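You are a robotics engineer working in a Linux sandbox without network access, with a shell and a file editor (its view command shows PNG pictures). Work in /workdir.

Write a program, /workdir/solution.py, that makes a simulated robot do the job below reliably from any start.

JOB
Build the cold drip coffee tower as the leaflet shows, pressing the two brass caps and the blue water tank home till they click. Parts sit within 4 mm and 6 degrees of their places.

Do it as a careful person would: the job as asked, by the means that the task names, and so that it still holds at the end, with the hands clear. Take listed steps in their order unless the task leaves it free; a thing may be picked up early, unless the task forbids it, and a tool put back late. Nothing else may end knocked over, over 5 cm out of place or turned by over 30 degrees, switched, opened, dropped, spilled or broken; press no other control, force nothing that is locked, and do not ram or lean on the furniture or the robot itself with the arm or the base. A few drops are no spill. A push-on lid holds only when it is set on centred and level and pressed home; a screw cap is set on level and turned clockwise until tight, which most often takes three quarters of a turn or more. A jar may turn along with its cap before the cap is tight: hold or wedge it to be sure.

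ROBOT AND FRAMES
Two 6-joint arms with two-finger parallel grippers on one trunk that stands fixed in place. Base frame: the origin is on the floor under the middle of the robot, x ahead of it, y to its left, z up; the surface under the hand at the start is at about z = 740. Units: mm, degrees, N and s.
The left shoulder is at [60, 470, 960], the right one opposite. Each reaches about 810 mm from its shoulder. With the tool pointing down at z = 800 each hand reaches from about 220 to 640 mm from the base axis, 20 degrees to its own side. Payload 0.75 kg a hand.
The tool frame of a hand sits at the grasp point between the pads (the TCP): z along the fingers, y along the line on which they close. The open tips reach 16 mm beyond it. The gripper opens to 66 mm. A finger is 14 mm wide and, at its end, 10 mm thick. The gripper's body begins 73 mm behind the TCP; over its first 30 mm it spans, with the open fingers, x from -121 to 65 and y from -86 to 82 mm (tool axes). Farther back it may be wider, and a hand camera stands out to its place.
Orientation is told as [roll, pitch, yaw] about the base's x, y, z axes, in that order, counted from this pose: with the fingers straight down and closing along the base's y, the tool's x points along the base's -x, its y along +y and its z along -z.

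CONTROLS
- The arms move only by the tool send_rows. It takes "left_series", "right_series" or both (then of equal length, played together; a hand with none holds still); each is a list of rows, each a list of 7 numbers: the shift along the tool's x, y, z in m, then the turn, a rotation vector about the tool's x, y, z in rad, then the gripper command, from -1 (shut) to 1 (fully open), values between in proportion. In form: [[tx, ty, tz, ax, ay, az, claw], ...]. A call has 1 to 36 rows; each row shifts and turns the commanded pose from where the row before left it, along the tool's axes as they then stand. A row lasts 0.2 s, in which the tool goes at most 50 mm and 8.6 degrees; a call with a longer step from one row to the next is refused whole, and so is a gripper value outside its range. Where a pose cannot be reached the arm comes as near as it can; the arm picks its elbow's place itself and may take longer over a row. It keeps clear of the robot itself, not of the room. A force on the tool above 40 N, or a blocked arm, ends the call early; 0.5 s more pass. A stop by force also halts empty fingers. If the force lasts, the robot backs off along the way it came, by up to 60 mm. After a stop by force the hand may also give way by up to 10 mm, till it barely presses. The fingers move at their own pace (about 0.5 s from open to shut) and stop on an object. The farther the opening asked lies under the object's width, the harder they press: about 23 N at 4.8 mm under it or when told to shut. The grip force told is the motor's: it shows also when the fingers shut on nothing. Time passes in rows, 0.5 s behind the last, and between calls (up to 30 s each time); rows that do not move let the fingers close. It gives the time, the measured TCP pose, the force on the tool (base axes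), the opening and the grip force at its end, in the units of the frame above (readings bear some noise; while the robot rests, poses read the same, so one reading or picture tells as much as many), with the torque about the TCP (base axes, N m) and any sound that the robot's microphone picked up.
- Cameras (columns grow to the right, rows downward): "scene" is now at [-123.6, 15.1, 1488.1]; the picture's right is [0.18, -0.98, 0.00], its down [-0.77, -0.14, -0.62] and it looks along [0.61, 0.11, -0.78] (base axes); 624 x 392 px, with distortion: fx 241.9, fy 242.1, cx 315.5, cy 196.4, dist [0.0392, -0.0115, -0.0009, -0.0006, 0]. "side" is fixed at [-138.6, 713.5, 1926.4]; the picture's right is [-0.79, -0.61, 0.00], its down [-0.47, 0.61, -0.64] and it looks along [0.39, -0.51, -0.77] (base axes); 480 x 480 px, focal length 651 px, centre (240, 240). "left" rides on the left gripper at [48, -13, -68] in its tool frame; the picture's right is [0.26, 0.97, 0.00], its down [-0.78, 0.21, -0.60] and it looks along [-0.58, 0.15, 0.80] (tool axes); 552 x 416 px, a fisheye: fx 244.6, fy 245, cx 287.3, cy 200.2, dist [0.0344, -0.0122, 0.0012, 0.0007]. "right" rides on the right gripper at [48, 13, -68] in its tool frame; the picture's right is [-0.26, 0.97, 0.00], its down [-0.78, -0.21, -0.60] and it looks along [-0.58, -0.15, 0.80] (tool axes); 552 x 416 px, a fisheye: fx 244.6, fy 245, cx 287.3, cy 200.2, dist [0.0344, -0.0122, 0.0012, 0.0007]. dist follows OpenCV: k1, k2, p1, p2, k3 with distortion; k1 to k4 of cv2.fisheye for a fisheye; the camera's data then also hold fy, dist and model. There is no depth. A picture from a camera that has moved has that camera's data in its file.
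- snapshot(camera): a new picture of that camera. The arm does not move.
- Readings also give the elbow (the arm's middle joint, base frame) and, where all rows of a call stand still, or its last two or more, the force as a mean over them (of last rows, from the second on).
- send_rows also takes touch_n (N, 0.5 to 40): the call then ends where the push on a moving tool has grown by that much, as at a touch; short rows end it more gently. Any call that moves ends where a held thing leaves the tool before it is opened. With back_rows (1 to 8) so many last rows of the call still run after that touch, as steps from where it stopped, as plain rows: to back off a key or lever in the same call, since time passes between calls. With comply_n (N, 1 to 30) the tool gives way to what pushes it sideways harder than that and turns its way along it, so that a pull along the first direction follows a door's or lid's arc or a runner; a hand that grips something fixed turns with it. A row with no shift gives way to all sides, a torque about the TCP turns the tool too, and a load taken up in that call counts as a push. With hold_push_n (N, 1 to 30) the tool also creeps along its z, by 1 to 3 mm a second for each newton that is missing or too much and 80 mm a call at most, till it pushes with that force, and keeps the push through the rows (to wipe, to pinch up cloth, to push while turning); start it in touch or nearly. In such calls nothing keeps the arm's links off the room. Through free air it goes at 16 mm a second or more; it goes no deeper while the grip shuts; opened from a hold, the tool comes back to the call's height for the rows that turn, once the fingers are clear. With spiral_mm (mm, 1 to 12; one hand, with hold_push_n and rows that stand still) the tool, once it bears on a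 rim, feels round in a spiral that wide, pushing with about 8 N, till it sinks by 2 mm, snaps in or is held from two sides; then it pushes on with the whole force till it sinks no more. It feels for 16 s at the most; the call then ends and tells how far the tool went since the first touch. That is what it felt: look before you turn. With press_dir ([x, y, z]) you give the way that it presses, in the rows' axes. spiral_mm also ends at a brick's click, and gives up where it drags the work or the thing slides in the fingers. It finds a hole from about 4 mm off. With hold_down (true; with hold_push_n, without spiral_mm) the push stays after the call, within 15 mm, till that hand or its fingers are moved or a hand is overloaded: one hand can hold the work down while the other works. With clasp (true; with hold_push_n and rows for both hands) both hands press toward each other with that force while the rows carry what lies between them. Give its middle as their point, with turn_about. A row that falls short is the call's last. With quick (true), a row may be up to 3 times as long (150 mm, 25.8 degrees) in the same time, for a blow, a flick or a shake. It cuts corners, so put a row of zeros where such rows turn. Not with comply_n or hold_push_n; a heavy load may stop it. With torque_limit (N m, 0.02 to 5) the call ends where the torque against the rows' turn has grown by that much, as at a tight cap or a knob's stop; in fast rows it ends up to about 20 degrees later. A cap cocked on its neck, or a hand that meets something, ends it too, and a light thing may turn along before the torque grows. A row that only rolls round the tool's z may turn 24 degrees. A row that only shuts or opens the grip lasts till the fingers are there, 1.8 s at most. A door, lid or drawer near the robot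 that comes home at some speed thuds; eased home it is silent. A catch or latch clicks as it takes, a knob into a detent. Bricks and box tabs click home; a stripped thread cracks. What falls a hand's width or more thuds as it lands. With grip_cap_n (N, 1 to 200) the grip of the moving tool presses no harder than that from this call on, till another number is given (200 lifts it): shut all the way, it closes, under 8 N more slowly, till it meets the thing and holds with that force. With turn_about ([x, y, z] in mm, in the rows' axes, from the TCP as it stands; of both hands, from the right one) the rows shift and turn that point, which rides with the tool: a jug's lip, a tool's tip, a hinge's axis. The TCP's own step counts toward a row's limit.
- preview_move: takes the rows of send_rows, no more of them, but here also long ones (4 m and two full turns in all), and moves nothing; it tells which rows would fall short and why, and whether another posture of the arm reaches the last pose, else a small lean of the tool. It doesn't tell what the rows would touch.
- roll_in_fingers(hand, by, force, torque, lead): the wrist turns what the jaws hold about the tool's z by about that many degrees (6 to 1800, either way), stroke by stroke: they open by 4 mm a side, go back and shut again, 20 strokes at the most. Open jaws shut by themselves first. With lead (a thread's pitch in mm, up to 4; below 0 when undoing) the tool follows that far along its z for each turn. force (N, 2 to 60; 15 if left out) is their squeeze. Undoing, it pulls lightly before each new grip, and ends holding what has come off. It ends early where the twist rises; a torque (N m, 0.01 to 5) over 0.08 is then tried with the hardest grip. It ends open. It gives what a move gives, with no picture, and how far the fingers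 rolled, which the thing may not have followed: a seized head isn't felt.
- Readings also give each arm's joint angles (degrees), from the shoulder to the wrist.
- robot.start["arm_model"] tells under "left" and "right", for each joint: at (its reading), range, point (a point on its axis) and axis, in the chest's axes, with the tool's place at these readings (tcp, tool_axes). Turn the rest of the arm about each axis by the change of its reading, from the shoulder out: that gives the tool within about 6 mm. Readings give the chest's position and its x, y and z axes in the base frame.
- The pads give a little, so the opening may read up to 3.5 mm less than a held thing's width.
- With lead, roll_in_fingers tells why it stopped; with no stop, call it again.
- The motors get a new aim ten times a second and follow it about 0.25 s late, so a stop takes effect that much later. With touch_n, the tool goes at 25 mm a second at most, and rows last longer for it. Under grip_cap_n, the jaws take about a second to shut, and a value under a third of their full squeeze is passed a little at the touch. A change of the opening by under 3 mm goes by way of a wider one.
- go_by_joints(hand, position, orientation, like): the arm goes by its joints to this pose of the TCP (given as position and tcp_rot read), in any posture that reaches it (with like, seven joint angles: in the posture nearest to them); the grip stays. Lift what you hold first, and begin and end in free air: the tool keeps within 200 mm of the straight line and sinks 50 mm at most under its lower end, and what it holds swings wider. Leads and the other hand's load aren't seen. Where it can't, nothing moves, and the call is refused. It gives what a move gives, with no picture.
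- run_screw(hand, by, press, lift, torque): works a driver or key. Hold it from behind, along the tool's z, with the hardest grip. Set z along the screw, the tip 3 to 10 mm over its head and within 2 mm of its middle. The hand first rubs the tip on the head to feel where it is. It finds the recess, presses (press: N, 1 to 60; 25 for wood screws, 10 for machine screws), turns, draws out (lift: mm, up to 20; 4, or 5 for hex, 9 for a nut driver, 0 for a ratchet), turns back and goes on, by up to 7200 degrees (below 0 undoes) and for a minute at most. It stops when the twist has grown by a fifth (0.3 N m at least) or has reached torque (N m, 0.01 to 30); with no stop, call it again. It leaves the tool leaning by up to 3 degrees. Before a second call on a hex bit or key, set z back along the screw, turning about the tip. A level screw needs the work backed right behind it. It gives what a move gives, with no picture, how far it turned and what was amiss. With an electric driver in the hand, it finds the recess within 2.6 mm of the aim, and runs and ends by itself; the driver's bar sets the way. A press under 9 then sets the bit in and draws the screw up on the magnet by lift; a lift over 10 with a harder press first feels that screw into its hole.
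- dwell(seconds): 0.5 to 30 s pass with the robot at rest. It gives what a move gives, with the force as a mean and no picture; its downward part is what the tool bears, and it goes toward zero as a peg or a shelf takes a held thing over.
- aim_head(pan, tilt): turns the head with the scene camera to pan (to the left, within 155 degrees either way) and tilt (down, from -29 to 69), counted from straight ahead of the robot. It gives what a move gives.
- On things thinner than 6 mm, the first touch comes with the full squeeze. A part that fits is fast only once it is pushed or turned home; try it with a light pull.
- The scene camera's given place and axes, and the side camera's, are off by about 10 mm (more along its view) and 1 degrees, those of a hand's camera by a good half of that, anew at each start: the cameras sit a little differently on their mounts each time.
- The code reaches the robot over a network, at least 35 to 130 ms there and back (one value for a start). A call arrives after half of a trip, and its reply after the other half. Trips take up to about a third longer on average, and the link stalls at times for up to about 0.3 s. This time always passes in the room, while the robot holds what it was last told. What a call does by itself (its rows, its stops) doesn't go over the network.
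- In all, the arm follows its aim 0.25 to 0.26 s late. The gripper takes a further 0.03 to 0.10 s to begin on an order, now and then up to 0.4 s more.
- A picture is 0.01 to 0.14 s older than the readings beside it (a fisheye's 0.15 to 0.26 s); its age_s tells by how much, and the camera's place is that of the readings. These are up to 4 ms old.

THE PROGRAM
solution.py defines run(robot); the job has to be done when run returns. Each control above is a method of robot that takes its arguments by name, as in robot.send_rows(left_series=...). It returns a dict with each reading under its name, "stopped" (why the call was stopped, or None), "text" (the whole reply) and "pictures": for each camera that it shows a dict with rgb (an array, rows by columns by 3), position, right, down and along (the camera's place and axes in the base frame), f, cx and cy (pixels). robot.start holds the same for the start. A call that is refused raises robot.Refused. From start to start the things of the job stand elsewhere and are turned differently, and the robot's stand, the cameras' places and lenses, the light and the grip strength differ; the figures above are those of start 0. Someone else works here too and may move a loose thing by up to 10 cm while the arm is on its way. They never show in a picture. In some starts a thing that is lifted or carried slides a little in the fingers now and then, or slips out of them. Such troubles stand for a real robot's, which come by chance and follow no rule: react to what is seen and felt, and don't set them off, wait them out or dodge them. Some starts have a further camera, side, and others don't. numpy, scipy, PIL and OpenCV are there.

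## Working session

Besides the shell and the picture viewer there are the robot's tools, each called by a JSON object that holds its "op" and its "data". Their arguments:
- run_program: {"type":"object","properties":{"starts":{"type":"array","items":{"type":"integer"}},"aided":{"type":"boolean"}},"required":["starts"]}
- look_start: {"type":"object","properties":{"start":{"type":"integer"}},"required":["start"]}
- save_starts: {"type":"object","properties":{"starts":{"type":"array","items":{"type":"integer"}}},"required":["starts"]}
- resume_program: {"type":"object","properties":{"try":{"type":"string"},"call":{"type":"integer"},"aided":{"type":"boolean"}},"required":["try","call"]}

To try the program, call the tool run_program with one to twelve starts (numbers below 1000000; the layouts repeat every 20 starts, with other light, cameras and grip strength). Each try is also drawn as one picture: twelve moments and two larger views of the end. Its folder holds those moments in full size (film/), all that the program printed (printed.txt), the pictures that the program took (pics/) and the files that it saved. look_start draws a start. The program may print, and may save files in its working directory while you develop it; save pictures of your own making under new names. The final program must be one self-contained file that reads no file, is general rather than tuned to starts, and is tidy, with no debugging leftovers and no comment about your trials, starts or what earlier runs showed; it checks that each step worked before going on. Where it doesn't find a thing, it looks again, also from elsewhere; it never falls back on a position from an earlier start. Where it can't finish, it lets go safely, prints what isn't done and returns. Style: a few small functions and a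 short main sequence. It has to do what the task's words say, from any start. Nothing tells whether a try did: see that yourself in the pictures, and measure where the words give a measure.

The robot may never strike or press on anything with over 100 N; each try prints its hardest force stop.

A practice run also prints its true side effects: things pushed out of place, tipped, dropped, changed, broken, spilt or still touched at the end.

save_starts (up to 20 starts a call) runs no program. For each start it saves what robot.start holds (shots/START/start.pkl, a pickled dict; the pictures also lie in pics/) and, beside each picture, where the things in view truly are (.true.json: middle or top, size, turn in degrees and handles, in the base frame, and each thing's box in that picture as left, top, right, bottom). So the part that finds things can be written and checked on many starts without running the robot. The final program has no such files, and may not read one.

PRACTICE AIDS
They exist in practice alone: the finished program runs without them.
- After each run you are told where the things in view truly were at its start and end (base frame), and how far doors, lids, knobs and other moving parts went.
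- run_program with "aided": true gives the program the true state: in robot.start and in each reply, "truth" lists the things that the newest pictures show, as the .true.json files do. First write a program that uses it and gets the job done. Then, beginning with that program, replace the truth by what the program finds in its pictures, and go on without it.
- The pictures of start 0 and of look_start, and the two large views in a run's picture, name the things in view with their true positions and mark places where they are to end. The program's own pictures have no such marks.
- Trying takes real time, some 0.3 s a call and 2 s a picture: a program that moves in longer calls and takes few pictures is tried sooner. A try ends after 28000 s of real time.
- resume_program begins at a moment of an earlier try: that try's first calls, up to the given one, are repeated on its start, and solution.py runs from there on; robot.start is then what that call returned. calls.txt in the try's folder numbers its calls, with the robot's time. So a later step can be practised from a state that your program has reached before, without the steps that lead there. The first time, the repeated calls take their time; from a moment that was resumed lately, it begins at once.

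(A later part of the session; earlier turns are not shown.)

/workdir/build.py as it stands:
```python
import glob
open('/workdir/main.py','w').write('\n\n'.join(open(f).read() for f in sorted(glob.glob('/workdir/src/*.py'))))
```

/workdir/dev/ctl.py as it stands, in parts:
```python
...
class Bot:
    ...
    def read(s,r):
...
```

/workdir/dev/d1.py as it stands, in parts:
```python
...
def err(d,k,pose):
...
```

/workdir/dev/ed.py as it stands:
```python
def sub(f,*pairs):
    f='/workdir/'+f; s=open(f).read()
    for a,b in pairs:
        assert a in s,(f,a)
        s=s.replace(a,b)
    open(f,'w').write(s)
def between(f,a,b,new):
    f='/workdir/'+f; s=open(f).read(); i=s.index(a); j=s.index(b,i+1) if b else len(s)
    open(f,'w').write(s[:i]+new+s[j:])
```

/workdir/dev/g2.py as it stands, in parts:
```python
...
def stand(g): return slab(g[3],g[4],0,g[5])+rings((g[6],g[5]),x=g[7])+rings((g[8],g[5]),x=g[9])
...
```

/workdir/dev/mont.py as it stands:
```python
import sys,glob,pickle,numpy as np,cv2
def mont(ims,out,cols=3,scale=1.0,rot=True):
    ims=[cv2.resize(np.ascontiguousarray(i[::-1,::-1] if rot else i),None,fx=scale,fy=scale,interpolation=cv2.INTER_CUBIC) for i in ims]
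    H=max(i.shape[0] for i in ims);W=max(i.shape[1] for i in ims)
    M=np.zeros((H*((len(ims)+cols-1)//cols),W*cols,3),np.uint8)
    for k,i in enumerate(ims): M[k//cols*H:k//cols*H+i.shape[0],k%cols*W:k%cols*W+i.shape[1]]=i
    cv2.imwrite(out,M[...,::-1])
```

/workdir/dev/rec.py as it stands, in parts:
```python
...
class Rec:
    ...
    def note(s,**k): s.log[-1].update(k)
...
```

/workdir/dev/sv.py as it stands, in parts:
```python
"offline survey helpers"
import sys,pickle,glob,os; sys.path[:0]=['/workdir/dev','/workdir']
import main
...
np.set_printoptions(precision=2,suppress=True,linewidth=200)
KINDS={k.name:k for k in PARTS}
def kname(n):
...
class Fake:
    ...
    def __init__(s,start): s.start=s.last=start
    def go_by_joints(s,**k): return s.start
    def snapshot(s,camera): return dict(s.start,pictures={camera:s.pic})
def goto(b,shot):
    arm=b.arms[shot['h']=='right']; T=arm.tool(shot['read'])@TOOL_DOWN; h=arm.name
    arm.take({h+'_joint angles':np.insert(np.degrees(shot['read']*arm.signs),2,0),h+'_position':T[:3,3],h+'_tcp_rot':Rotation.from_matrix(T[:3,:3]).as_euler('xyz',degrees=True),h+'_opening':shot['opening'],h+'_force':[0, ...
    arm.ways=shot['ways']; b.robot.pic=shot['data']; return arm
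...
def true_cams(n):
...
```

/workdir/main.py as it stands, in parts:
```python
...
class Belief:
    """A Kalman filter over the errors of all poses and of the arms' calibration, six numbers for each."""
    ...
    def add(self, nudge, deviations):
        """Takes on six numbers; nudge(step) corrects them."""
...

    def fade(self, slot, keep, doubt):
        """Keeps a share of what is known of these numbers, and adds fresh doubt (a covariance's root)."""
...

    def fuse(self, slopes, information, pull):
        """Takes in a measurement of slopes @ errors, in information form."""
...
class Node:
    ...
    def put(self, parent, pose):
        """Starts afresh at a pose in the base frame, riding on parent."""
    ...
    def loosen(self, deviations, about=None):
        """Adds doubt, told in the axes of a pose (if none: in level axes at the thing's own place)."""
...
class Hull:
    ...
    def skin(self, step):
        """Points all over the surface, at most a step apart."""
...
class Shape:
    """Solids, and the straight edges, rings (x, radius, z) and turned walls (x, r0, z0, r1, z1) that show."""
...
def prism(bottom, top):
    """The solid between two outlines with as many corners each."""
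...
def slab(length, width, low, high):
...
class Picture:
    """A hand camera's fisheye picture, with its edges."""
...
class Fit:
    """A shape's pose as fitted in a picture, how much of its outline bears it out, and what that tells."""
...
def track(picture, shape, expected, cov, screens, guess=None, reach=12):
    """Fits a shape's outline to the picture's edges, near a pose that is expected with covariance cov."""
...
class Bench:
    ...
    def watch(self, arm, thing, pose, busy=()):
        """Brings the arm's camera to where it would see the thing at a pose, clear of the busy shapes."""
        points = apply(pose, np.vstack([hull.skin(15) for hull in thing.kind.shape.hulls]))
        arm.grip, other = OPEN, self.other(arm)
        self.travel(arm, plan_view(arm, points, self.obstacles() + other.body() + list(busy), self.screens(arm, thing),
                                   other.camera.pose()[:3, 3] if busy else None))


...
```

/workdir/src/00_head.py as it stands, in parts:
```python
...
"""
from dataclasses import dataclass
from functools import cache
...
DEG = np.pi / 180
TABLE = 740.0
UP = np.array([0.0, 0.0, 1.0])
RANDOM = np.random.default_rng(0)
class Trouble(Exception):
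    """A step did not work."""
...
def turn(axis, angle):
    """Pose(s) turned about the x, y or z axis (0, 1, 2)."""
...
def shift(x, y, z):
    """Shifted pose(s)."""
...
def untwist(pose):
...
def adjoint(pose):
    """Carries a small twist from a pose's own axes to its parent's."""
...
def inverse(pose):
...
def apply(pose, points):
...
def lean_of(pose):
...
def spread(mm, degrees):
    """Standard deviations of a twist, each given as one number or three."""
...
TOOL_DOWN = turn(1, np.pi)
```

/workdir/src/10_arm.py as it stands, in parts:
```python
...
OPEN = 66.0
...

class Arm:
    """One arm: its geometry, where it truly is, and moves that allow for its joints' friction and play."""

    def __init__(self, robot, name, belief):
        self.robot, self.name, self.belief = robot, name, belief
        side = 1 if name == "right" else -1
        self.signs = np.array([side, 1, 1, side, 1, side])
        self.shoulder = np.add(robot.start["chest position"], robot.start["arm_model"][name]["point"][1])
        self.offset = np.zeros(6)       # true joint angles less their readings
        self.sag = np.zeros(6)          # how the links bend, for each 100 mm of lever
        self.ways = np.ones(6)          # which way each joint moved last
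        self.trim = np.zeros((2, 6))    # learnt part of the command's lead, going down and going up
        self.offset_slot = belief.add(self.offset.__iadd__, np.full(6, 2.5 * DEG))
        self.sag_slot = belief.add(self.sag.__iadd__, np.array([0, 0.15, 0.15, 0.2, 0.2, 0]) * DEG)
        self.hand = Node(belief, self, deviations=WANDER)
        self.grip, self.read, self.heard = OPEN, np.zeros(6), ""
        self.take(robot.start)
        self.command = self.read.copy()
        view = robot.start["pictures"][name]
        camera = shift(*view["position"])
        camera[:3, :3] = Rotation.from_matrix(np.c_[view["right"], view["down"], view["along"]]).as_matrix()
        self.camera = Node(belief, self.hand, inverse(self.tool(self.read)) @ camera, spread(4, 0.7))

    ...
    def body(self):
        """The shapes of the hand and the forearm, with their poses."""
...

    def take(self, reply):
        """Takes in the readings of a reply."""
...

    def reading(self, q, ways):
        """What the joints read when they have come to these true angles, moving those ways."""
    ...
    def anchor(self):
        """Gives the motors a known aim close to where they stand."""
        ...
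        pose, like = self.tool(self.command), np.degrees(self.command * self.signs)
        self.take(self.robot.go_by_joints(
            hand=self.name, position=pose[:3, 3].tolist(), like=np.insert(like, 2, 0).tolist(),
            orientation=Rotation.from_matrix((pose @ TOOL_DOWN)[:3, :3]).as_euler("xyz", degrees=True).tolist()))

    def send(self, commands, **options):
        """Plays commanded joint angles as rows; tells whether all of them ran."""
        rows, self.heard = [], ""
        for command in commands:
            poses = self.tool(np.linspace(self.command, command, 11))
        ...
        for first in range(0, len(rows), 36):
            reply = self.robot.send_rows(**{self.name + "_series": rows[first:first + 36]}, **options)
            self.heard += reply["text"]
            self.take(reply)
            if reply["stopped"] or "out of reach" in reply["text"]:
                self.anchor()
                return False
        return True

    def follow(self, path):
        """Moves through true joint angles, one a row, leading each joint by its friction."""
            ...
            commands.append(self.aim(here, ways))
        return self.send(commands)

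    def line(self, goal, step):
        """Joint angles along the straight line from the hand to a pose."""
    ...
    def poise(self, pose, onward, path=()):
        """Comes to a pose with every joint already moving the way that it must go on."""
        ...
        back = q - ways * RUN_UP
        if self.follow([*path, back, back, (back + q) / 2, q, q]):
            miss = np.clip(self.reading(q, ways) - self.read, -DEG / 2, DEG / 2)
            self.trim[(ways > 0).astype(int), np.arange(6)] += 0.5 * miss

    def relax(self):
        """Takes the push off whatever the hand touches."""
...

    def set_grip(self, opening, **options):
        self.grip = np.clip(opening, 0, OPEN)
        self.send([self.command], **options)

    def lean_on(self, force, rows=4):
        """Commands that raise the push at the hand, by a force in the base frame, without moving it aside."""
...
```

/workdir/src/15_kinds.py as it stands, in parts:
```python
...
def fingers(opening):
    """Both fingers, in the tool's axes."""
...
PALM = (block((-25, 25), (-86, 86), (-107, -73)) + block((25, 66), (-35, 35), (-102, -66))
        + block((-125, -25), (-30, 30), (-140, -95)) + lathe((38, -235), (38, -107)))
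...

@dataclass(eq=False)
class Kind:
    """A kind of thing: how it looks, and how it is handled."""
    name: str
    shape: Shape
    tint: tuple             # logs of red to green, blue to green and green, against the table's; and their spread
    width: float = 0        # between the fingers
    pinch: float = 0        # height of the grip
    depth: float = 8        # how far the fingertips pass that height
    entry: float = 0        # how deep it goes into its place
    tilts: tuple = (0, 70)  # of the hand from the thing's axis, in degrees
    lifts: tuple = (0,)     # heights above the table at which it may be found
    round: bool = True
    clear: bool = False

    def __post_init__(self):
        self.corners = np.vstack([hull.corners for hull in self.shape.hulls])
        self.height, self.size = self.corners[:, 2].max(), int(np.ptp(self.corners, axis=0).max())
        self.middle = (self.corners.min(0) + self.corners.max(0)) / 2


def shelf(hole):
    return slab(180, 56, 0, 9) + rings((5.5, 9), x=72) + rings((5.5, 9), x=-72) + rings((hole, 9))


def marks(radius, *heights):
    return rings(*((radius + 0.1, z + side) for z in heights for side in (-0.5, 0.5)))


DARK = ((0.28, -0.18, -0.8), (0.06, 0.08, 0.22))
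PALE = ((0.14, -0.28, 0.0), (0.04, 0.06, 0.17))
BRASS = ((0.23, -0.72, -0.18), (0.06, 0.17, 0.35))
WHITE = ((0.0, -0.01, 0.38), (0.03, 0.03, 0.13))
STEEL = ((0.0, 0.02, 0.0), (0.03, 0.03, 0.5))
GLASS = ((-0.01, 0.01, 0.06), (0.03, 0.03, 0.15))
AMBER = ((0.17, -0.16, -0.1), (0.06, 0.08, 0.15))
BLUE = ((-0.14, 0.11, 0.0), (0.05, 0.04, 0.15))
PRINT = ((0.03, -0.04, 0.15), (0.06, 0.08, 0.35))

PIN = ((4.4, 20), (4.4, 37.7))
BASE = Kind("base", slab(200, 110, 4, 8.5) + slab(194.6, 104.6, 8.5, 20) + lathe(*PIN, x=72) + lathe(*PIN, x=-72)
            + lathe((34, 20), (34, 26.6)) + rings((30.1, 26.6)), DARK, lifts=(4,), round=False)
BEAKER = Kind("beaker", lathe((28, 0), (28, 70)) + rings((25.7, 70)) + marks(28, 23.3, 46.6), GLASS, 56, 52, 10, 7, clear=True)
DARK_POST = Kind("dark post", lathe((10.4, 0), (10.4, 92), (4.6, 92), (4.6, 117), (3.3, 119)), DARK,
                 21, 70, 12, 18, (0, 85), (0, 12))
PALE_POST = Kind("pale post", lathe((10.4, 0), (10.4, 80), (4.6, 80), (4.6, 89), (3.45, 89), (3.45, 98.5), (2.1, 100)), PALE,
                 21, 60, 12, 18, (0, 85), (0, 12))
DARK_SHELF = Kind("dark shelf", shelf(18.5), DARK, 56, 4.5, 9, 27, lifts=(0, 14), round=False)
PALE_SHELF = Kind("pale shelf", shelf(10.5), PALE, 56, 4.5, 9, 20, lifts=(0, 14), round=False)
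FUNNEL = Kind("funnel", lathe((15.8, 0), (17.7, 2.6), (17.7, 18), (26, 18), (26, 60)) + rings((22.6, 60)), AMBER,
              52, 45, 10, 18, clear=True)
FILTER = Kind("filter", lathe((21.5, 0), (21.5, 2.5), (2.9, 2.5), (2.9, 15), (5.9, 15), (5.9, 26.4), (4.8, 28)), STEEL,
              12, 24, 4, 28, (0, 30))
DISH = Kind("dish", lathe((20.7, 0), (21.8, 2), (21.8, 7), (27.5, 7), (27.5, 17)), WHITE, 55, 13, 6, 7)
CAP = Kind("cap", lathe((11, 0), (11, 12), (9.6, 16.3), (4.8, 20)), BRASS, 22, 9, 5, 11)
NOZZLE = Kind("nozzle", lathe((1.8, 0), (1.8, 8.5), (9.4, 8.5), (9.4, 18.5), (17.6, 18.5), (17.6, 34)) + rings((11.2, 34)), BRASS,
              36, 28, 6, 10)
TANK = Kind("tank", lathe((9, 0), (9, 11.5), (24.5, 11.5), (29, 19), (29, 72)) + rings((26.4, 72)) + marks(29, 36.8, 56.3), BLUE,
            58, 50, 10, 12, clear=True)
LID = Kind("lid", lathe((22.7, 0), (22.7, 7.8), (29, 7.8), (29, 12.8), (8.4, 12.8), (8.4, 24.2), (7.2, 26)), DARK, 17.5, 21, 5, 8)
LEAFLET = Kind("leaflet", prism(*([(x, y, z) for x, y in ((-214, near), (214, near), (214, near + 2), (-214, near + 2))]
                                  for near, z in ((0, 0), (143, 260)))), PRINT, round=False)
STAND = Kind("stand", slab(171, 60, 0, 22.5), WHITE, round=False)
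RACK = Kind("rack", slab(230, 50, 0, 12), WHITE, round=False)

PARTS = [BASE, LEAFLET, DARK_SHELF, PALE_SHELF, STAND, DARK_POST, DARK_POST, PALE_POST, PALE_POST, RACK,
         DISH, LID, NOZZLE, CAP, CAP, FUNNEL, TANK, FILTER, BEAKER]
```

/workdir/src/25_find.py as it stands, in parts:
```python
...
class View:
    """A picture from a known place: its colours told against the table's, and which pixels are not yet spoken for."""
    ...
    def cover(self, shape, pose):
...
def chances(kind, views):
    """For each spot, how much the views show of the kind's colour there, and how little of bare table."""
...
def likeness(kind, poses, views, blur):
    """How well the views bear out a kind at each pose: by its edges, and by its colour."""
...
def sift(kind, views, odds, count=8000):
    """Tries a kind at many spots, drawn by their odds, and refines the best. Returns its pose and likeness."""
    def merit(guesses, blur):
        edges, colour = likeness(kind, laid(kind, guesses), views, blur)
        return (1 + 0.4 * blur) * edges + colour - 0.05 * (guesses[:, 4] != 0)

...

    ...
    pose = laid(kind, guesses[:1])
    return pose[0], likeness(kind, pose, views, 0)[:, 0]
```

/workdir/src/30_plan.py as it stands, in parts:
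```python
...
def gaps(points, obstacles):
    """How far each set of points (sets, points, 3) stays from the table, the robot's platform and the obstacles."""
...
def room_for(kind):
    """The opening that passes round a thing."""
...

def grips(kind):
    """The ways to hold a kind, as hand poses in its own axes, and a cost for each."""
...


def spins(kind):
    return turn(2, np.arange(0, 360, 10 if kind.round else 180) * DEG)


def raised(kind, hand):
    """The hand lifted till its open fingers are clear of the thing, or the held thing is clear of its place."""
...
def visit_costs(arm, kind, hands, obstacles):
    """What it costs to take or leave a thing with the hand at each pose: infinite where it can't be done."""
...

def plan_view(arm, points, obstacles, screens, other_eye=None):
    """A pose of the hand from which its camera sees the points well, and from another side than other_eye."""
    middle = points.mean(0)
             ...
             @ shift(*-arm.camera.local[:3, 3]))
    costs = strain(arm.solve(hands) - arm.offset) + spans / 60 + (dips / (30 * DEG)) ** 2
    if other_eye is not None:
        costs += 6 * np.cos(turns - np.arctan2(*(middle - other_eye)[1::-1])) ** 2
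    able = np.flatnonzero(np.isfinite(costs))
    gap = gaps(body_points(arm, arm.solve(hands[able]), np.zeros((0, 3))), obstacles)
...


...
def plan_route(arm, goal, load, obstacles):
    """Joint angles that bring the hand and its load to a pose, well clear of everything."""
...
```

```bash
cd /workdir && python3 - <<'E'
import sys; sys.path[:0]=['/workdir/dev']
from ed import *
sub('src/00_head.py',('from dataclasses import dataclass','import re\nfrom contextlib import suppress\nfrom dataclasses import dataclass'))
sub('src/10_arm.py',('''class Arm:
''','''class Link:
    """Calls the robot's controls, and keeps the sounds that the replies tell of."""

    def __init__(self, robot):
        self.robot, self.start, self.sounds = robot, robot.start, []

    def call(self, control, **arguments):
        try:
            reply = getattr(self.robot, control)(**arguments)
        except self.robot.Refused as refusal:
            raise Trouble(f"a move was refused: {refusal}") from None
        self.sounds += re.findall(r"snap|pop", " ".join(re.findall(r"heard:.*", reply["text"])))
        return reply


class Arm:
'''),
('def __init__(self, robot, name, belief):\n        self.robot, self.name, self.belief = robot, name, belief','def __init__(self, link, name, belief):\n        self.link, self.name, self.belief = link, name, belief'),
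('np.add(robot.start["chest position"], robot.start["arm_model"]','np.add(link.start["chest position"], link.start["arm_model"]'),
('np.full(6, 2.5 * DEG))','np.array([2.2, 1.5, 1.5, 3.5, 2.2, 3.5]) * DEG)'),
('''self.grip, self.read, self.heard = OPEN, np.zeros(6), ""
        self.take(robot.start)
        self.command = self.read.copy()
        view = robot.start["pictures"][name]
''','''self.grip, self.read = OPEN, np.zeros(6)
        self.note(link.start)
        self.command = self.read.copy()
        view = link.start["pictures"][name]
        self.picture = Picture(view)
'''),
('def take(self, reply)','def note(self, reply)'),
('''self.take(self.robot.go_by_joints(
            hand=self.name,''','''self.note(self.link.call(
            "go_by_joints", hand=self.name,'''),
('''    def send(self, commands, **options):
        """Plays commanded joint angles as rows; tells whether all of them ran."""
        rows, self.heard = [], ""
''','''    def send(self, commands):
        """Plays commanded joint angles as rows."""
        rows = []
'''),
('''            reply = self.robot.send_rows(**{self.name + "_series": rows[first:first + 36]}, **options)
            self.heard += reply["text"]
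            self.take(reply)
            if reply["stopped"] or "out of reach" in reply["text"]:
                self.anchor()
                return False
        return True
''','''            reply = self.link.call("send_rows", **{self.name + "_series": rows[first:first + 36]})
            self.note(reply)
            if reply["stopped"] or "out of reach" in reply["text"]:
                self.anchor()
                raise Trouble(reply["stopped"] or "the hand fell short")
'''),
('        return self.send(commands)','        self.send(commands)'),
('''        if self.follow([*path, back, back, (back + q) / 2, q, q]):
            miss = np.clip(self.reading(q, ways) - self.read, -DEG / 2, DEG / 2)
            self.trim[(ways > 0).astype(int), np.arange(6)] += 0.5 * miss
''','''        self.follow([*path, back, back, (back + q) / 2, q, q])
        miss = np.clip(self.reading(q, ways) - self.read, -DEG / 2, DEG / 2)
        self.trim[(ways > 0).astype(int), np.arange(6)] += 0.5 * miss
'''),
('''    def set_grip(self, opening, **options):
        self.grip = np.clip(opening, 0, OPEN)
        self.send([self.command], **options)
''','''    def set_grip(self, opening):
        self.grip = opening
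        self.send([self.command])
'''),
)
between('src/15_kinds.py','LEAFLET = ','STAND = ','''EASEL = prism([(-214, 0, 0), (214, 0, 0), (214, 143, 260), (-214, 143, 260)], [(-214, 160, 0), (214, 160, 0), (214, 150, 260), (-214, 150, 260)])
LEAFLET = Kind("leaflet", Shape(EASEL.hulls, EASEL.edges[:4]), PRINT, round=False)
''')
sub('src/15_kinds.py',('56, 4.5, 9, 27','56, 4.5, 7, 27'),('56, 4.5, 9, 20','56, 4.5, 7, 20'))
sub('src/25_find.py',('(1 + 0.4 * blur) * edges + colour - 0.05','(1 + 0.4 * blur) * edges + 0.7 * np.tanh(2.5 * colour) - 0.08'))
between('src/30_plan.py','def grips','def spins','''def grips(kind, headroom):
    """The ways to hold a kind so high above the table, as hand poses in its own axes, and a cost for each."""
    tilts = np.arange(-kind.tilts[1], kind.tilts[1] + 1, 3 if kind.round else 7)
    tilts, leans = np.array(list(product(tilts, [0] if kind.round else [-16, -8, 0, 8, 16]))).T
    depths = min(kind.depth, headroom - 2.5) + kind.width / 2 * np.abs(np.sin(leans * DEG))
    poses = shift(0, 0, kind.pinch) @ turn(0, leans * DEG) @ turn(1, -tilts * DEG) @ TOOL_DOWN @ shift(-2, 0, depths - 16)
    return poses, ((tilts - 15) / 40) ** 2 + (leans / 10) ** 2


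''')
between('src/30_plan.py','@dataclass\nclass Carry','def plan_view','''@dataclass
class Spot:
    """A place on the bare table."""
    place: np.ndarray
    supports, drop = (), 0

    def pose(self):
        return self.place


@dataclass
class Carry:
    """A way to take a thing somewhere: the arm, its hand's pose in the thing's axes, and the thing's goal."""
    cost: float
    arm: Arm = None
    grip: np.ndarray = None
    goal: Spot = None


def carry_costs(arm, kind, pose, holds, obstacles):
    """The least cost of each hold at a pose of the thing, and the turn about its axis that gives it."""
    hands = pose @ spins(kind) @ holds[:, None]
    costs = visit_costs(arm, kind, hands, obstacles)
    if lean_of(pose) > 20 * DEG:
        costs += (hands[..., 2, 1] / 0.1) ** 2
    return costs.min(1), spins(kind)[costs.argmin(1)]


def plan_carry(arms, kind, start, goal, obstacles):
    """The cheapest way for one of the arms to carry a thing from a pose to a goal."""
    end, best = shift(0, 0, goal.drop) @ goal.pose(), Carry(np.inf)
    holds, costs = grips(kind, min(apply(pose, [0, 0, kind.pinch])[2] for pose in (start, end)) - TABLE)
    for arm in arms:
        taking, spin = carry_costs(arm, kind, start, holds, obstacles)
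        able = np.flatnonzero(costs + taking < best.cost)
        if len(able):
            total = (costs + taking)[able] + carry_costs(arm, kind, end, holds[able], obstacles)[0]
            if total.min() < best.cost:
                best = Carry(total.min(), arm, (spin @ holds)[able[total.argmin()]], goal)
    return best


def free_spots(arms, kind, obstacles):
    """A few spots on the table with room for a kind, those that both arms reach best first."""
    places = np.array(list(product(range(300, 600, 15), range(-240, 241, 15), [TABLE + 108])), float)
    ring = [(r * np.cos(a), r * np.sin(a), 0) for r in np.linspace(10, 55 if kind.round else 100, 4) for a in np.arange(16) * np.pi / 8]
    free = gaps(places[:, None] + ring, [(shape, shift(0, 0, 100) @ pose) for shape, pose in obstacles])
    far = np.max([norm(places[:, :2] - arm.shoulder[:2], axis=1) for arm in arms], 0)
    merit, spots = np.where(free > 0, np.minimum(free, 25) * 3 - far, -np.inf), []
    while len(spots) < 5 and np.isfinite(merit.max()):
        place = places[merit.argmax()]
        merit[norm(places - place, axis=1) < 70] = -np.inf
        spots += [Spot(shift(place[0], place[1], TABLE) @ turn(2, yaw * DEG)) for yaw in ([0] if kind.round else [0, 45, 90, 135])]
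    return spots


def plan_relay(arms, kind, start, goal, obstacles):
    """The first of two carries that take a thing to its goal by way of a free spot on the table."""
    best = Carry(np.inf)
    for spot in free_spots(arms, kind, obstacles):
        first = plan_carry(arms, kind, start, spot, obstacles)
        if first.cost < best.cost:
            first.cost += plan_carry(arms, kind, spot.pose(), goal, obstacles).cost
            best = min(best, first, key=lambda carry: carry.cost)
    return best


''')
sub('src/30_plan.py',('def plan_view(arm, points, obstacles, screens, other_eye=None):\n    """A pose of the hand from which its camera sees the points well, and from another side than other_eye."""','def plan_view(arm, points, span, obstacles, screens, eyes):\n    """A pose of the hand from which its camera sees the points from about a span away, and from another side than eyes."""'),
('''spans / 60 + (dips / (30 * DEG)) ** 2
    if other_eye is not None:
        costs += 6 * np.cos(turns - np.arctan2(*(middle - other_eye)[1::-1])) ** 2
''','''np.abs(spans - span) / 60 + (dips / (30 * DEG)) ** 2
    for eye in eyes:
        costs += 6 * np.cos(turns - np.arctan2(*(middle - eye)[1::-1])) ** 2
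'''))
E
cat > src/40_bench.py <<'E'
# ---------------------------------------------------------------- the robot and what it knows

# Poses of the left hand that show its half of the table (x, y, z, tilt and turn in degrees); the right hand mirrors them.
LOOKOUTS = np.array([(430, 60, 970, 0, -45), (300, 130, 970, -15, -35), (320, 130, 950, 45, -60), (450, 250, 970, -10, -25),
                     (540, 90, 970, 25, -35), (560, 300, 980, 15, -15), (480, 440, 970, 5, 0), (320, 400, 970, -15, -10)])


class Thing(Node):
    def __init__(self, belief, kind):
        super().__init__(belief)
        self.kind, self.placed, self.lost = kind, False, False

    def lay(self, pose):
        """Takes the thing to lie loose at about this pose."""
        self.put(None, pose)
        self.waver(2.5)
        self.lost = False

    def leeway(self, mm):
        """The root of a covariance for the ways the thing can move: between the fingertips, in the tower or on the table."""
        pose, spin = self.pose(), 0 if self.kind.round else 0.4
        if self.parent and not isinstance(self.parent, Thing):
            about, moves = self.parent.pose() @ shift(2, 0, 16 - self.kind.depth), spread((1, 0.25, 1), (0.3, 1.2, 0.3))
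        elif self.parent or lean_of(pose) > 3 * DEG or pose[2, 3] > TABLE + 18:
            about, moves = pose @ shift(*self.kind.middle), spread(1, (1.2, 1.2, spin))
        else:
            about, moves = shift(*pose[:3, 3]), spread((1, 1, 0.1), (0.05, 0.05, spin))
        return adjoint(inverse(pose) @ about) * moves * mm

    def waver(self, mm):
        self.belief.fade(self.slot, 1, self.leeway(mm))


class Bench:
    def __init__(self, robot):
        self.link, self.belief, self.things, self.base = Link(robot), Belief(), [], None
        self.arms = [Arm(self.link, name, self.belief) for name in ("left", "right")]
        for arm in self.arms:
            self.measure(arm, arm.hand, fingers(arm.opening), [], reach=20)
            arm.anchor()

    def other(self, arm):
        return self.arms[arm is self.arms[0]]

    def held(self, arm):
        return [thing for thing in self.things if thing.parent is arm.hand]

    def obstacles(self, *without):
        return [(thing.kind.shape, thing.pose()) for thing in self.things if thing not in without and not thing.lost]

    def screens(self, arm, *without):
        """What may hide a thing from the arm's camera, its own fingers aside."""
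        return self.other(arm).body() + self.obstacles(*without, *(thing for thing in self.things if thing.kind.clear))

    def measure(self, arm, node, shape, screens, leeway=None, guess=None, reach=15):
        """Seeks a shape in the arm's last picture, where it is expected or else within a leeway, and corrects the belief."""
        pose, back = node.pose(), inverse(arm.camera.pose())
        slopes = adjoint(inverse(pose)) @ (node.slopes() - arm.camera.slopes())
        cov, screens = slopes @ self.belief.cov @ slopes.T, [(screen, back @ place) for screen, place in screens]
        fit = track(arm.picture, shape, back @ pose, cov, screens, None if guess is None else back @ guess, reach)
        if leeway is not None and fit.support < 0.85:
            wide = track(arm.picture, shape, back @ pose, cov + leeway @ leeway.T, screens, reach=50)
            if wide.good and wide.support > fit.support + 0.08:
                self.belief.fade(node.slot, 1, leeway)
                fit = wide
        if fit.good:
            self.belief.fuse(slopes, fit.information, fit.pull)
        return fit

    def look(self, arm, focus=None):
        """Takes a picture and measures all things near the camera. Returns the fit of the focus, which may have moved."""
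        arm.picture, fit = Picture(self.link.call("snapshot", camera=arm.name)["pictures"][arm.name]), Fit(np.eye(4))
        for thing in sorted(self.things, key=lambda thing: thing is focus):
            to = (inverse(arm.camera.pose()) @ thing.pose())[:3, 3]
            if norm(to) < 450 and to[2] > 0 and not thing.lost and thing.kind not in FIXTURES:
                fit = self.measure(arm, thing, thing.kind.shape, arm.body()[:1] + self.screens(arm, thing),
                                   thing.leeway(8) if thing is focus else None)
            elif thing is focus:
                fit = Fit(np.eye(4))
        return fit

    def travel(self, arm, pose, onward=None):
        held = self.held(arm)
        load = np.vstack([np.zeros((0, 3))] + [apply(t.local, hull.skin(10)) for t in held for hull in t.kind.shape.hulls])
        path = plan_route(arm, pose, load, self.obstacles(*held) + self.other(arm).body())
        if onward is None:
            arm.follow(path)
        else:
            arm.poise(pose, onward, path[:-1])

    def park(self, arm):
        home = shift(*arm.shoulder) @ shift(260, 0, 90) @ TOOL_DOWN
        if norm((home - arm.hand.pose())[:3, 3]) > 40:
            self.travel(arm, home)

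    def watch(self, arm, thing, pose, span, eyes, busy=()):
        """Brings the arm's camera to where it would see the thing at a pose, clear of the busy shapes."""
        points = apply(pose, np.vstack([hull.skin(15) for hull in thing.kind.shape.hulls]))
        arm.grip, obstacles = OPEN, self.obstacles() + self.other(arm).body() + list(busy)
        self.travel(arm, plan_view(arm, points, span, obstacles, self.screens(arm, thing), eyes))

    def tour(self, arm, scatter):
        """Takes the arm round those of its lookouts that it can get to, and yields after a look from each."""
        side, arm.grip = 1 if arm.name == "left" else -1, OPEN
        self.park(self.other(arm))
        for x, y, z, tilt, yaw in LOOKOUTS + scatter * RANDOM.uniform(-1, 1, LOOKOUTS.shape) * [40, 40, 0, 10, 25]:
            with suppress(Trouble):
                self.travel(arm, shift(x, side * y, z) @ turn(2, side * yaw * DEG) @ turn(1, -tilt * DEG) @ TOOL_DOWN)
                self.look(arm)
                yield

    def view(self, arm):
        return View(arm.picture, arm.camera.pose(), arm.body()[:1] + self.other(arm).body() + self.obstacles())

    def calibrate(self, arm):
        """Finds the tower's base with an arm whose errors are not yet known."""
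        for scatter in (0, 1, 1):
            for _ in self.tour(arm, scatter):
                views = [View(arm.picture, arm.camera.pose(), arm.body()[:1])]
                pose = sift(BASE, views, chances(BASE, views))[0]
                if self.base.lost:
                    self.base.put(None, pose)
                    self.base.loosen(spread((30, 30, 0.2), (0.05, 0.05, 8)))
                pose = min((pose @ spin for spin in spins(BASE)), key=lambda pose: -pose[:3, 0] @ self.base.pose()[:3, 0])
                fit = self.measure(arm, self.base, BASE.shape, arm.body()[:1], guess=pose, reach=20)
                if fit.good:
                    self.base.lost = False
                    return
        raise Trouble("the base is nowhere to be seen")

    def survey(self):
        """Calibrates both arms on the base and finds all the other things."""
        self.base, shots = Thing(self.belief, BASE), []
        self.base.lost, self.base.placed, self.things = True, True, [self.base]
        for arm in self.arms:
            self.calibrate(arm)
            shots += [(self.view(arm), self.base.pose()) for _ in self.tour(arm, 0)]
        for view, base in shots:
            view.back = view.back @ base @ inverse(self.base.pose())
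        views, doubtful = [view for view, _ in shots], []
        for kind in PARTS:
            pose, edges = sift(kind, views, chances(kind, views))
            thing = Thing(self.belief, kind)
            thing.lay(pose)
            self.things.append(thing)
            thing.lost = edges < kind.faint
            if edges < 1.6 * kind.faint or lean_of(pose) > 0:
                doubtful.append(thing)
            for view in views if not thing.lost else ():
                view.cover(kind.shape, pose)
        for thing in doubtful:
            if thing.kind not in FIXTURES:
                self.search(thing)

    def close_views(self, thing, span):
        """Views, from several sides, of where a thing is thought to be."""
        views, eyes = [], []
        near, far = sorted(self.arms, key=lambda arm: norm(arm.shoulder - thing.pose()[:3, 3]))
        for arm in (near, near, far):
            with suppress(Trouble):
                self.park(self.other(arm))
                self.watch(arm, thing, thing.pose(), span, eyes)
                self.look(arm)
                views.append(self.view(arm))
                eyes.append(arm.camera.pose()[:3, 3])
        return views

    def search(self, thing):
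        """Finds a thing anew: near where it was, else all over the table, and makes sure of it from close by."""
        kind, thing.lost, views, toured = thing.kind, True, [], False
        for _ in range(6):
            before = apply(thing.pose(), kind.middle)
            views += self.close_views(thing, 250)
            pose, edges = sift(kind, views, chances(kind, views))
            if edges < kind.faint:
                views += [self.view(arm) for arm in self.arms for _ in self.tour(arm, toured)]
                toured, (pose, edges) = True, sift(kind, views, chances(kind, views))
            elif norm(apply(pose, kind.middle) - before) < 50:
                return thing.lay(pose)
            thing.put(None, pose)
        raise Trouble(f"the {kind.name} is nowhere to be seen")
E
python3 - <<'E'
import sys; sys.path[:0]=['/workdir/dev']
from ed import *
between('src/15_kinds.py','PARTS = [',None,'''FIXTURES = [LEAFLET, STAND, RACK]
PARTS = [LEAFLET, DARK_SHELF, PALE_SHELF, STAND, DARK_POST, DARK_POST, PALE_POST, PALE_POST, RACK,
         DISH, LID, NOZZLE, CAP, CAP, FUNNEL, TANK, FILTER, BEAKER]
''')
sub('src/15_kinds.py',('''        self.middle = (self.corners.min(0) + self.corners.max(0)) / 2
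''','''        self.middle = (self.corners.min(0) + self.corners.max(0)) / 2
        self.faint = 0.25 if self.clear else 0.35  # the least edge support for taking it as found
'''))
sub('src/25_find.py',('Returns its pose and likeness."""','Returns its pose and edge support."""'),('likeness(kind, pose, views, 0)[:, 0]','likeness(kind, pose, views, 0)[0, 0]'))
sub('dev/sv.py',('for k in PARTS}','for k in [BASE]+PARTS}'),('arm.take(','arm.note('),("    def go_by_joints(s,**k): return s.start","    def go_by_joints(s,**k): return s.start"))
E
cat > src/50_job.py <<'E'
# ---------------------------------------------------------------- building the tower

# The leaflet's order: the part, its foot's height above the table, what it rests on, and how far along the base.
STEPS = [(BEAKER, 20, BASE, 0), (DARK_POST, 20, BASE, 72), (DARK_POST, 20, BASE, -72), (DARK_SHELF, 112, DARK_POST, 0),
         (FUNNEL, 103, DARK_SHELF, 0), (FILTER, 126, FUNNEL, 0), (DISH, 156, FUNNEL, 0),
         (PALE_POST, 121, DARK_POST, 72), (PALE_POST, 121, DARK_POST, -72), (PALE_SHELF, 201, PALE_POST, 0),
         (CAP, 210, PALE_POST, 72), (CAP, 210, PALE_POST, -72), (NOZZLE, 191, PALE_SHELF, 0), (TANK, 215, NOZZLE, 0),
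         (LID, 280, TANK, 0)]


class Site:
    """A part's place in the tower, on one support or across two, as they are now believed to stand."""

    def __init__(self, bench, kind, height, under, along):
        self.height, self.along, self.drop = height, along, 10 if kind is FILTER else 0
        self.supports = [thing for thing in bench.things if thing.kind is under and thing.placed
                         and along * (inverse(bench.base.pose()) @ thing.pose())[0, 3] > -100]

    def pose(self):
        points = [apply(thing.pose(), [0 if thing.kind.round else self.along, 0, TABLE + self.height - thing.pose()[2, 3]])
                  for thing in self.supports]
        return shift(*np.mean(points, 0)) @ turn(2, np.arctan2(*(points[-1] - points[0])[1::-1]))


def around(bench, thing):
    """What the hand must keep clear of while it handles a thing; it may reach into the funnel with the filter."""
    return bench.obstacles(thing, *[other for other in bench.things if thing.kind is FILTER and other.kind is FUNNEL and other.placed])


def holds(arm, kind):
    return arm.grip == 0 and abs(arm.opening + 1 - kind.width) < 3.5


def make_sure(bench, arm, thing):
    """Looks for a thing that lies loose; it counts as lost if it isn't plainly there."""
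    thing.waver(1)
    fit = bench.look(arm, thing)
    if not fit.good:
        thing.lost = True
        raise Trouble("it is not where it was")


def take(bench, thing, carry):
    arm, kind = carry.arm, thing.kind
    bench.park(bench.other(arm))
    arm.grip, grasp = room_for(kind), thing.pose() @ carry.grip
    bench.travel(arm, raised(kind, grasp), grasp)
    planned = grasp
    for _ in range(5):
        make_sure(bench, arm, thing)
        grasp = thing.pose() @ carry.grip
        miss = untwist(inverse(arm.hand.pose()) @ raised(kind, grasp))
        if norm((grasp - planned)[:3, 3]) > 12:
            raise Trouble("it has moved")
        if abs(miss[1]) < 1 and norm(miss[:3]) < 2.5 and norm(miss[3:]) < 1.2 * DEG:
            break
        arm.poise(raised(kind, grasp), grasp)
    arm.follow(arm.line(grasp, 6))
    bench.look(arm, thing)
    if norm((thing.pose() @ carry.grip - arm.hand.pose())[:3, 3]) > 5:
        raise Trouble("the hand did not come down on it")
    arm.set_grip(0)
    if not holds(arm, kind):
        raise Trouble("the fingers did not get hold of it")
    thing.put(arm.hand, thing.pose())
    thing.local = shift(0, -apply(thing.local, [0, 0, kind.pinch])[1], 0) @ thing.local
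    thing.waver(1.5)
    arm.follow(arm.line(raised(kind, arm.hand.pose()), 6))
    bench.look(arm, thing)


class Setting:
    """Sets a held thing into a site or on a spot, lets go of it and checks that it sits there."""

    def __init__(self, bench, thing, goal):
        self.bench, self.thing, self.kind, self.goal = bench, thing, thing.kind, goal
        self.arm = next(arm for arm in bench.arms if thing.parent is arm.hand)
        self.watcher, self.spin = bench.other(self.arm), np.eye(4)
        costs = visit_costs(self.arm, self.kind, self.place() @ spins(self.kind) @ inverse(thing.local), around(bench, thing))
        if not np.isfinite(costs.min()):
            raise Trouble("the hand has no room there")
        self.spin = spins(self.kind)[costs.argmin()]

    def place(self):
        return shift(0, 0, self.goal.drop) @ self.goal.pose() @ self.spin

    def hand(self, height):
        return shift(0, 0, height) @ self.place() @ inverse(self.thing.local)

    def off(self):
        """The thing's pose, told from its place."""
        return inverse(self.place()) @ self.thing.pose()

    def sight(self, slack=0.4):
        if not holds(self.arm, self.kind):
            raise Trouble("it has slipped out")
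        self.thing.waver(slack)
        for arm in (self.arm, self.watcher):
            self.bench.look(arm, self.thing)

    def misfit(self):
        """By how much the thing would miss the mouth of its place, if it went straight down."""
        ends = np.outer([1, -1], [0 if self.kind.round else 72, 0, 0])
        return norm((apply(self.off(), ends) - ends)[:, :2], axis=1).max() + max(lean_of(self.off()) / DEG - 1, 0)

    def line_up(self):
        hover = self.kind.entry + 5
        for _ in range(4):
            for _ in range(3):
                self.arm.poise(self.hand(hover), self.hand(0))
                if self.misfit() < 0.7:
                    break
            self.sight()
            if self.misfit() < 0.9:
                return

    def lower(self, height):
        self.arm.follow(self.arm.line(shift(0, 0, height - self.off()[2, 3]) @ self.arm.hand.pose(), 2.5))

    def enter(self):
        """Tries the thing gently in the mouth of its place, and lines it up anew till it goes in."""
        for _ in range(5):
            self.line_up()
            self.lower(max(self.kind.entry - 8, -2))
            self.sight()
            if self.off()[2, 3] < self.kind.entry - 3.5:
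                return
            self.lower(self.kind.entry + 10)
        raise Trouble("it does not go in")

    def press(self):
        """Presses a little harder each time, till the click."""
        for _ in range(9):
            if self.bench.link.sounds[-1:] == ["snap"]:
                return
            self.arm.send(self.arm.lean_on(-3 * UP))
        raise Trouble("it does not click")

    def let_go(self):
        bench, arm, thing = self.bench, self.arm, self.thing
        arm.relax()
        arm.set_grip(room_for(self.kind))
        thing.put(bench.base if self.goal.supports else None, shift(0, 0, -self.goal.drop) @ thing.pose())
        thing.loosen(spread((1, 1, 2), (1, 1, 0 if self.kind.round else 0.5)))
        arm.follow(arm.line(raised(self.kind, arm.hand.pose()), 6))

    def check(self):
        bench, thing = self.bench, self.thing
        fits = [bench.look(arm, thing) for arm in (self.watcher, self.arm)]
        if not any(fit.good for fit in fits):
            thing.lost = True
            raise Trouble("it did not stay there")
        if self.misfit() > 5 or abs(self.off()[2, 3] + self.goal.drop) > 3:
            raise Trouble("it does not sit right")
        if self.goal.supports:
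            thing.put(bench.base, self.goal.pose() @ self.spin)
            thing.loosen(spread((0.7, 0.7, 0.4), (0.4, 0.4, 0 if self.kind.round else 0.3)))
            thing.placed = True

    def run(self):
        bench, arm, thing, kind = self.bench, self.arm, self.thing, self.kind
        for support in self.goal.supports:
            support.loosen(spread((0.5, 0.5, 0.1), (0.2, 0.2, 0 if support.kind.round else 0.2)) * (support is not bench.base))
        bench.travel(arm, self.hand(kind.entry + 25), self.hand(0))
        with suppress(Trouble):
            bench.watch(self.watcher, thing, self.place(), 130, [arm.camera.pose()[:3, 3]],
                        [(PALM, self.hand(0)), (PALM, raised(kind, self.hand(0)))])
        self.sight(1)
        bench.link.sounds.clear()
        self.enter()
        self.lower(-3)
        if kind in (CAP, TANK) and self.goal.supports:
            self.press()
        self.sight(0.8)
        self.let_go()
        self.check()


def put_aside(bench, thing):
    for spot in free_spots(bench.arms, thing.kind, bench.obstacles(thing)):
        try:
            setting = Setting(bench, thing, spot)
        except Trouble:
            continue
        return setting.run()
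    raise Trouble("there is nowhere to put it down")


def recover(bench, thing, arm):
    """After a mishap: gets the hand clear and empty, and the thing found."""
    if not (thing.parent is arm.hand and holds(arm, thing.kind)):
        arm.set_grip(max(room_for(thing.kind), arm.grip))
        if thing.parent is arm.hand:
            thing.put(None, shift(*thing.pose()[:2, 3], TABLE))
            thing.lost = True
    with suppress(Trouble):
        arm.follow(arm.line(raised(thing.kind, arm.hand.pose()), 6))
    if thing.parent is arm.hand:
        bench.look(arm, thing)
        put_aside(bench, thing)
    if thing.lost:
        bench.search(thing)


def bring(bench, things, plan):
    """Carries one of some like things as plan(thing) says, starting over after each mishap. Returns the thing and the carry."""
    mishap = None
    for _ in range(7):
        try:
            if mishap:
                recover(bench, thing, carry.arm)
            thing, carry = min(((thing, plan(thing)) for thing in things), key=lambda pair: pair[1].cost)
            if not carry.arm:
                break
            take(bench, thing, carry)
            Setting(bench, thing, carry.goal).run()
            return thing
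        except Trouble as trouble:
            mishap = trouble
            print(f"{thing.kind.name}: {mishap}")
    raise Trouble(f"the {things[0].kind.name} could not be brought to its place")


def fit_part(bench, kind, site):
    def plan(thing):
        direct = plan_carry(bench.arms, kind, thing.pose(), site, around(bench, thing))
        if direct.cost < 14:
            return direct
        relay = plan_relay(bench.arms, kind, thing.pose(), site, around(bench, thing))
        relay.cost += 10
        return min(direct, relay, key=lambda carry: carry.cost)

    things = [thing for thing in bench.things if thing.kind is kind and not thing.placed]
    for _ in range(4):
        things = [bring(bench, things, plan)]
        if things[0].placed:
            return
    raise Trouble(f"the {kind.name} could not be brought to its place")


def make_room(bench):
    """Moves aside each part that the tower will have put out of the hands' reach by the time it is needed."""
    for thing in bench.things:
        heights = [height for kind, height, _, _ in STEPS[4:] if kind is thing.kind]
        if not heights or norm((thing.pose() - bench.base.pose())[:2, 3]) > 200:
            continue
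        later = bench.obstacles(thing) + [(slab(180, 56, 20, heights[0] + 20), bench.base.pose())]
        holds = grips(thing.kind, apply(thing.pose(), [0, 0, thing.kind.pinch])[2] - TABLE)[0]
        if min(carry_costs(arm, thing.kind, thing.pose(), holds, later)[0].min() for arm in bench.arms) > 14:
            bring(bench, [thing], lambda thing: min(
                (plan_carry(bench.arms, thing.kind, thing.pose(), spot, bench.obstacles(thing))
                 for spot in free_spots(bench.arms, thing.kind, later)), key=lambda carry: carry.cost, default=Carry(np.inf)))


def leave(bench):
    """Puts down whatever is still held, and takes both hands clear."""
    for arm in bench.arms:
        for thing in bench.held(arm):
            with suppress(Trouble):
                recover(bench, thing, arm)
    for arm in bench.arms * 2:
        with suppress(Trouble):
            bench.park(arm)


def run(robot):
    bench, steps = Bench(robot), list(STEPS)
    try:
        bench.survey()
        make_room(bench)
        while steps:
            fit_part(bench, steps[0][0], Site(bench, *steps[0]))
            steps.pop(0)
    except Trouble as trouble:
        print(f"Not done: {', '.join(step[0].name for step in steps)} ({trouble}).")
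    leave(bench)
E
python3 build.py; python3 -c "import main"
cat > dev/d3.py <<'E'
"offline survey with base-only calibration"
from d1 import *
def run1(n):
    d=load(n); C=true_cams(n); b=Bench(Fake(d['start'])); used=[]
    def tour(arm,scatter):
        for i in [5,6,7,3,4,2,1,0]:
            i+=8*(arm.name=='right'); goto(b,d['shots'][i]); b.look(arm); yield
    b.tour=tour; doubt=[]; b.search=lambda t:doubt.append(t.kind.name)
    S=[]; _s=main.sift
    def sf(k,v,o):
        r=_s(k,v,o); S.append((k,r,v)); return r
    main.sift=sf; b.survey(); main.sift=_s
    print(n,'base sifts',[round(r[1],2) for k,r,v in S if k is BASE],err(d,BASE,b.base.pose()),'doubt',doubt)
    print('   ',' '.join(f"{k.name[0]}{k.name[-3:]}:{r[1]:.2f}"+('' if k in FIXTURES else '('+err(d,k,r[0]).replace('err ','').replace(' tilt 0/0','').replace('.','').replace(' ',' ')+')') for k,r,v in S if k is not BASE).replace('  ',' ').replace('[ ','['))
    v=S[-1][2]
    if len(sys.argv)<4: print('    false',' '.join(f"{k.name[0]}{k.name[-3:]}:{_s(k,v,chances(k,v))[1]:.2f}" for k in dict.fromkeys(PARTS)),flush=True)
for n in map(int,sys.argv[1:]): run1(n)
E
cd dev; export OMP_NUM_THREADS=1 OPENBLAS_NUM_THREADS=1; (python3 d3.py 104 100 > ../v/d1a.txt 2>&1 &  python3 d3.py 110 118 > ../v/d1b.txt 2>&1; wait); cat ../v/d1a.txt ../v/d1b.txt
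```

```text
Traceback (most recent call last):
  File "/workdir/dev/d3.py", line 17, in <module>
    for n in map(int,sys.argv[1:]): run1(n)
                                    ~~~~^^^
  File "/workdir/dev/d3.py", line 12, in run1
    main.sift=sf; b.survey(); main.sift=_s
                  ~~~~~~~~^^
  File "/workdir/main.py", line 1188, in survey
    self.calibrate(arm)
    ~~~~~~~~~~~~~~^^^^^
  File "/workdir/main.py", line 1170, in calibrate
    for _ in self.tour(arm, scatter):
             ~~~~~~~~~^^^^^^^^^^^^^^
  File "/workdir/dev/d3.py", line 7, in tour
    i+=8*(arm.name=='right'); goto(b,d['shots'][i]); b.look(arm); yield
                              ~~~~^^^^^^^^^^^^^^^^^
  File "/workdir/dev/sv.py", line 20, in goto
    arm.ways=shot['ways']; b.robot.pic=shot['data']; return arm
                           ^^^^^^^
AttributeError: 'Bench' object has no attribute 'robot'
Traceback (most recent call last):
  File "/workdir/dev/d3.py", line 17, in <module>
    for n in map(int,sys.argv[1:]): run1(n)
                                    ~~~~^^^
  File "/workdir/dev/d3.py", line 12, in run1
    main.sift=sf; b.survey(); main.sift=_s
                  ~~~~~~~~^^
  File "/workdir/main.py", line 1188, in survey
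    self.calibrate(arm)
    ~~~~~~~~~~~~~~^^^^^
  File "/workdir/main.py", line 1170, in calibrate
    for _ in self.tour(arm, scatter):
             ~~~~~~~~~^^^^^^^^^^^^^^
  File "/workdir/dev/d3.py", line 7, in tour
    i+=8*(arm.name=='right'); goto(b,d['shots'][i]); b.look(arm); yield
                              ~~~~^^^^^^^^^^^^^^^^^
  File "/workdir/dev/sv.py", line 20, in goto
    arm.ways=shot['ways']; b.robot.pic=shot['data']; return arm
                           ^^^^^^^
AttributeError: 'Bench' object has no attribute 'robot'
```

```bash
cd /workdir && python3 - <<'E'
import sys; sys.path[:0]=['/workdir/dev']
from ed import *
sub('dev/sv.py',('b.robot.pic','b.link.robot.pic'))
sub('src/50_job.py',('def holds(','def has_hold('),('not holds(','not has_hold('),('and holds(','and has_hold('))
sub('src/40_bench.py',('''        for scatter in (0, 1, 1):
''','''        self.base.lost = True
        for scatter in (0, 1, 1):
'''),('''                if self.base.lost:
                    self.base.put''','''                if arm is self.arms[0]:
                    self.base.put'''),('self.base.lost, self.base.placed, self.things = True, True, [self.base]','self.base.placed, self.things = True, [self.base]'),
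('''                if fit.good:
                    self.base.lost = False''','''                if fit.good:
                    self.base.lost = False'''),
('''                pose = sift(BASE, views, chances(BASE, views))[0]
''','''                pose, edges = sift(BASE, views, chances(BASE, views))
                if edges < 0.2:
                    continue
'''))
E
python3 build.py; cd dev; export OMP_NUM_THREADS=1 OPENBLAS_NUM_THREADS=1; (python3 d3.py 104 100 > ../v/d1a.txt 2>&1 &  python3 d3.py 110 118 > ../v/d1b.txt 2>&1; wait); cat ../v/d1a.txt ../v/d1b.txt
```

```text
Traceback (most recent call last):
  File "/workdir/dev/d3.py", line 17, in <module>
    for n in map(int,sys.argv[1:]): run1(n)
                                    ~~~~^^^
  File "/workdir/dev/d3.py", line 12, in run1
    main.sift=sf; b.survey(); main.sift=_s
                  ~~~~~~~~^^
  File "/workdir/main.py", line 1191, in survey
    self.calibrate(arm)
    ~~~~~~~~~~~~~~^^^^^
  File "/workdir/main.py", line 1184, in calibrate
    raise Trouble("the base is nowhere to be seen")
main.Trouble: the base is nowhere to be seen
Traceback (most recent call last):
  File "/workdir/dev/d3.py", line 17, in <module>
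    for n in map(int,sys.argv[1:]): run1(n)
                                    ~~~~^^^
  File "/workdir/dev/d3.py", line 12, in run1
    main.sift=sf; b.survey(); main.sift=_s
                  ~~~~~~~~^^
  File "/workdir/main.py", line 1197, in survey
    pose, edges = sift(kind, views, chances(kind, views))
                  ~~~~^^^^^^^^^^^^^^^^^^^^^^^^^^^^^^^^^^^
  File "/workdir/dev/d3.py", line 11, in sf
    r=_s(k,v,o); S.append((k,r,v)); return r
  File "/workdir/main.py", line 843, in sift
    guesses = best_around(SPOTS[RANDOM.choice(len(SPOTS), count, p=odds / odds.sum())], 2)
  File "/workdir/main.py", line 840, in best_around
    guesses = guesses[np.argsort(-merit(guesses, 3 + kind.size // 80))]
                                  ~~~~~^^^^^^^^^^^^^^^^^^^^^^^^^^^^^^
  File "/workdir/main.py", line 833, in merit
    edges, colour = likeness(kind, laid(kind, guesses), views, blur)
                    ~~~~~~~~^^^^^^^^^^^^^^^^^^^^^^^^^^^^^^^^^^^^^^^^
  File "/workdir/main.py", line 796, in likeness
    inside, outlines = sketches(kind)
                       ~~~~~~~~^^^^^^
  File "/workdir/main.py", line 790, in sketches
    outlines[i, j] = lines[:, np.linspace(0, lines.shape[1] - 1, 48).astype(int)]
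                     ~~~~~^^^^^^^^^^^^^^^^^^^^^^^^^^^^^^^^^^^^^^^^^^^^^^^^^^^^^^^
IndexError: index 0 is out of bounds for axis 1 with size 0
```

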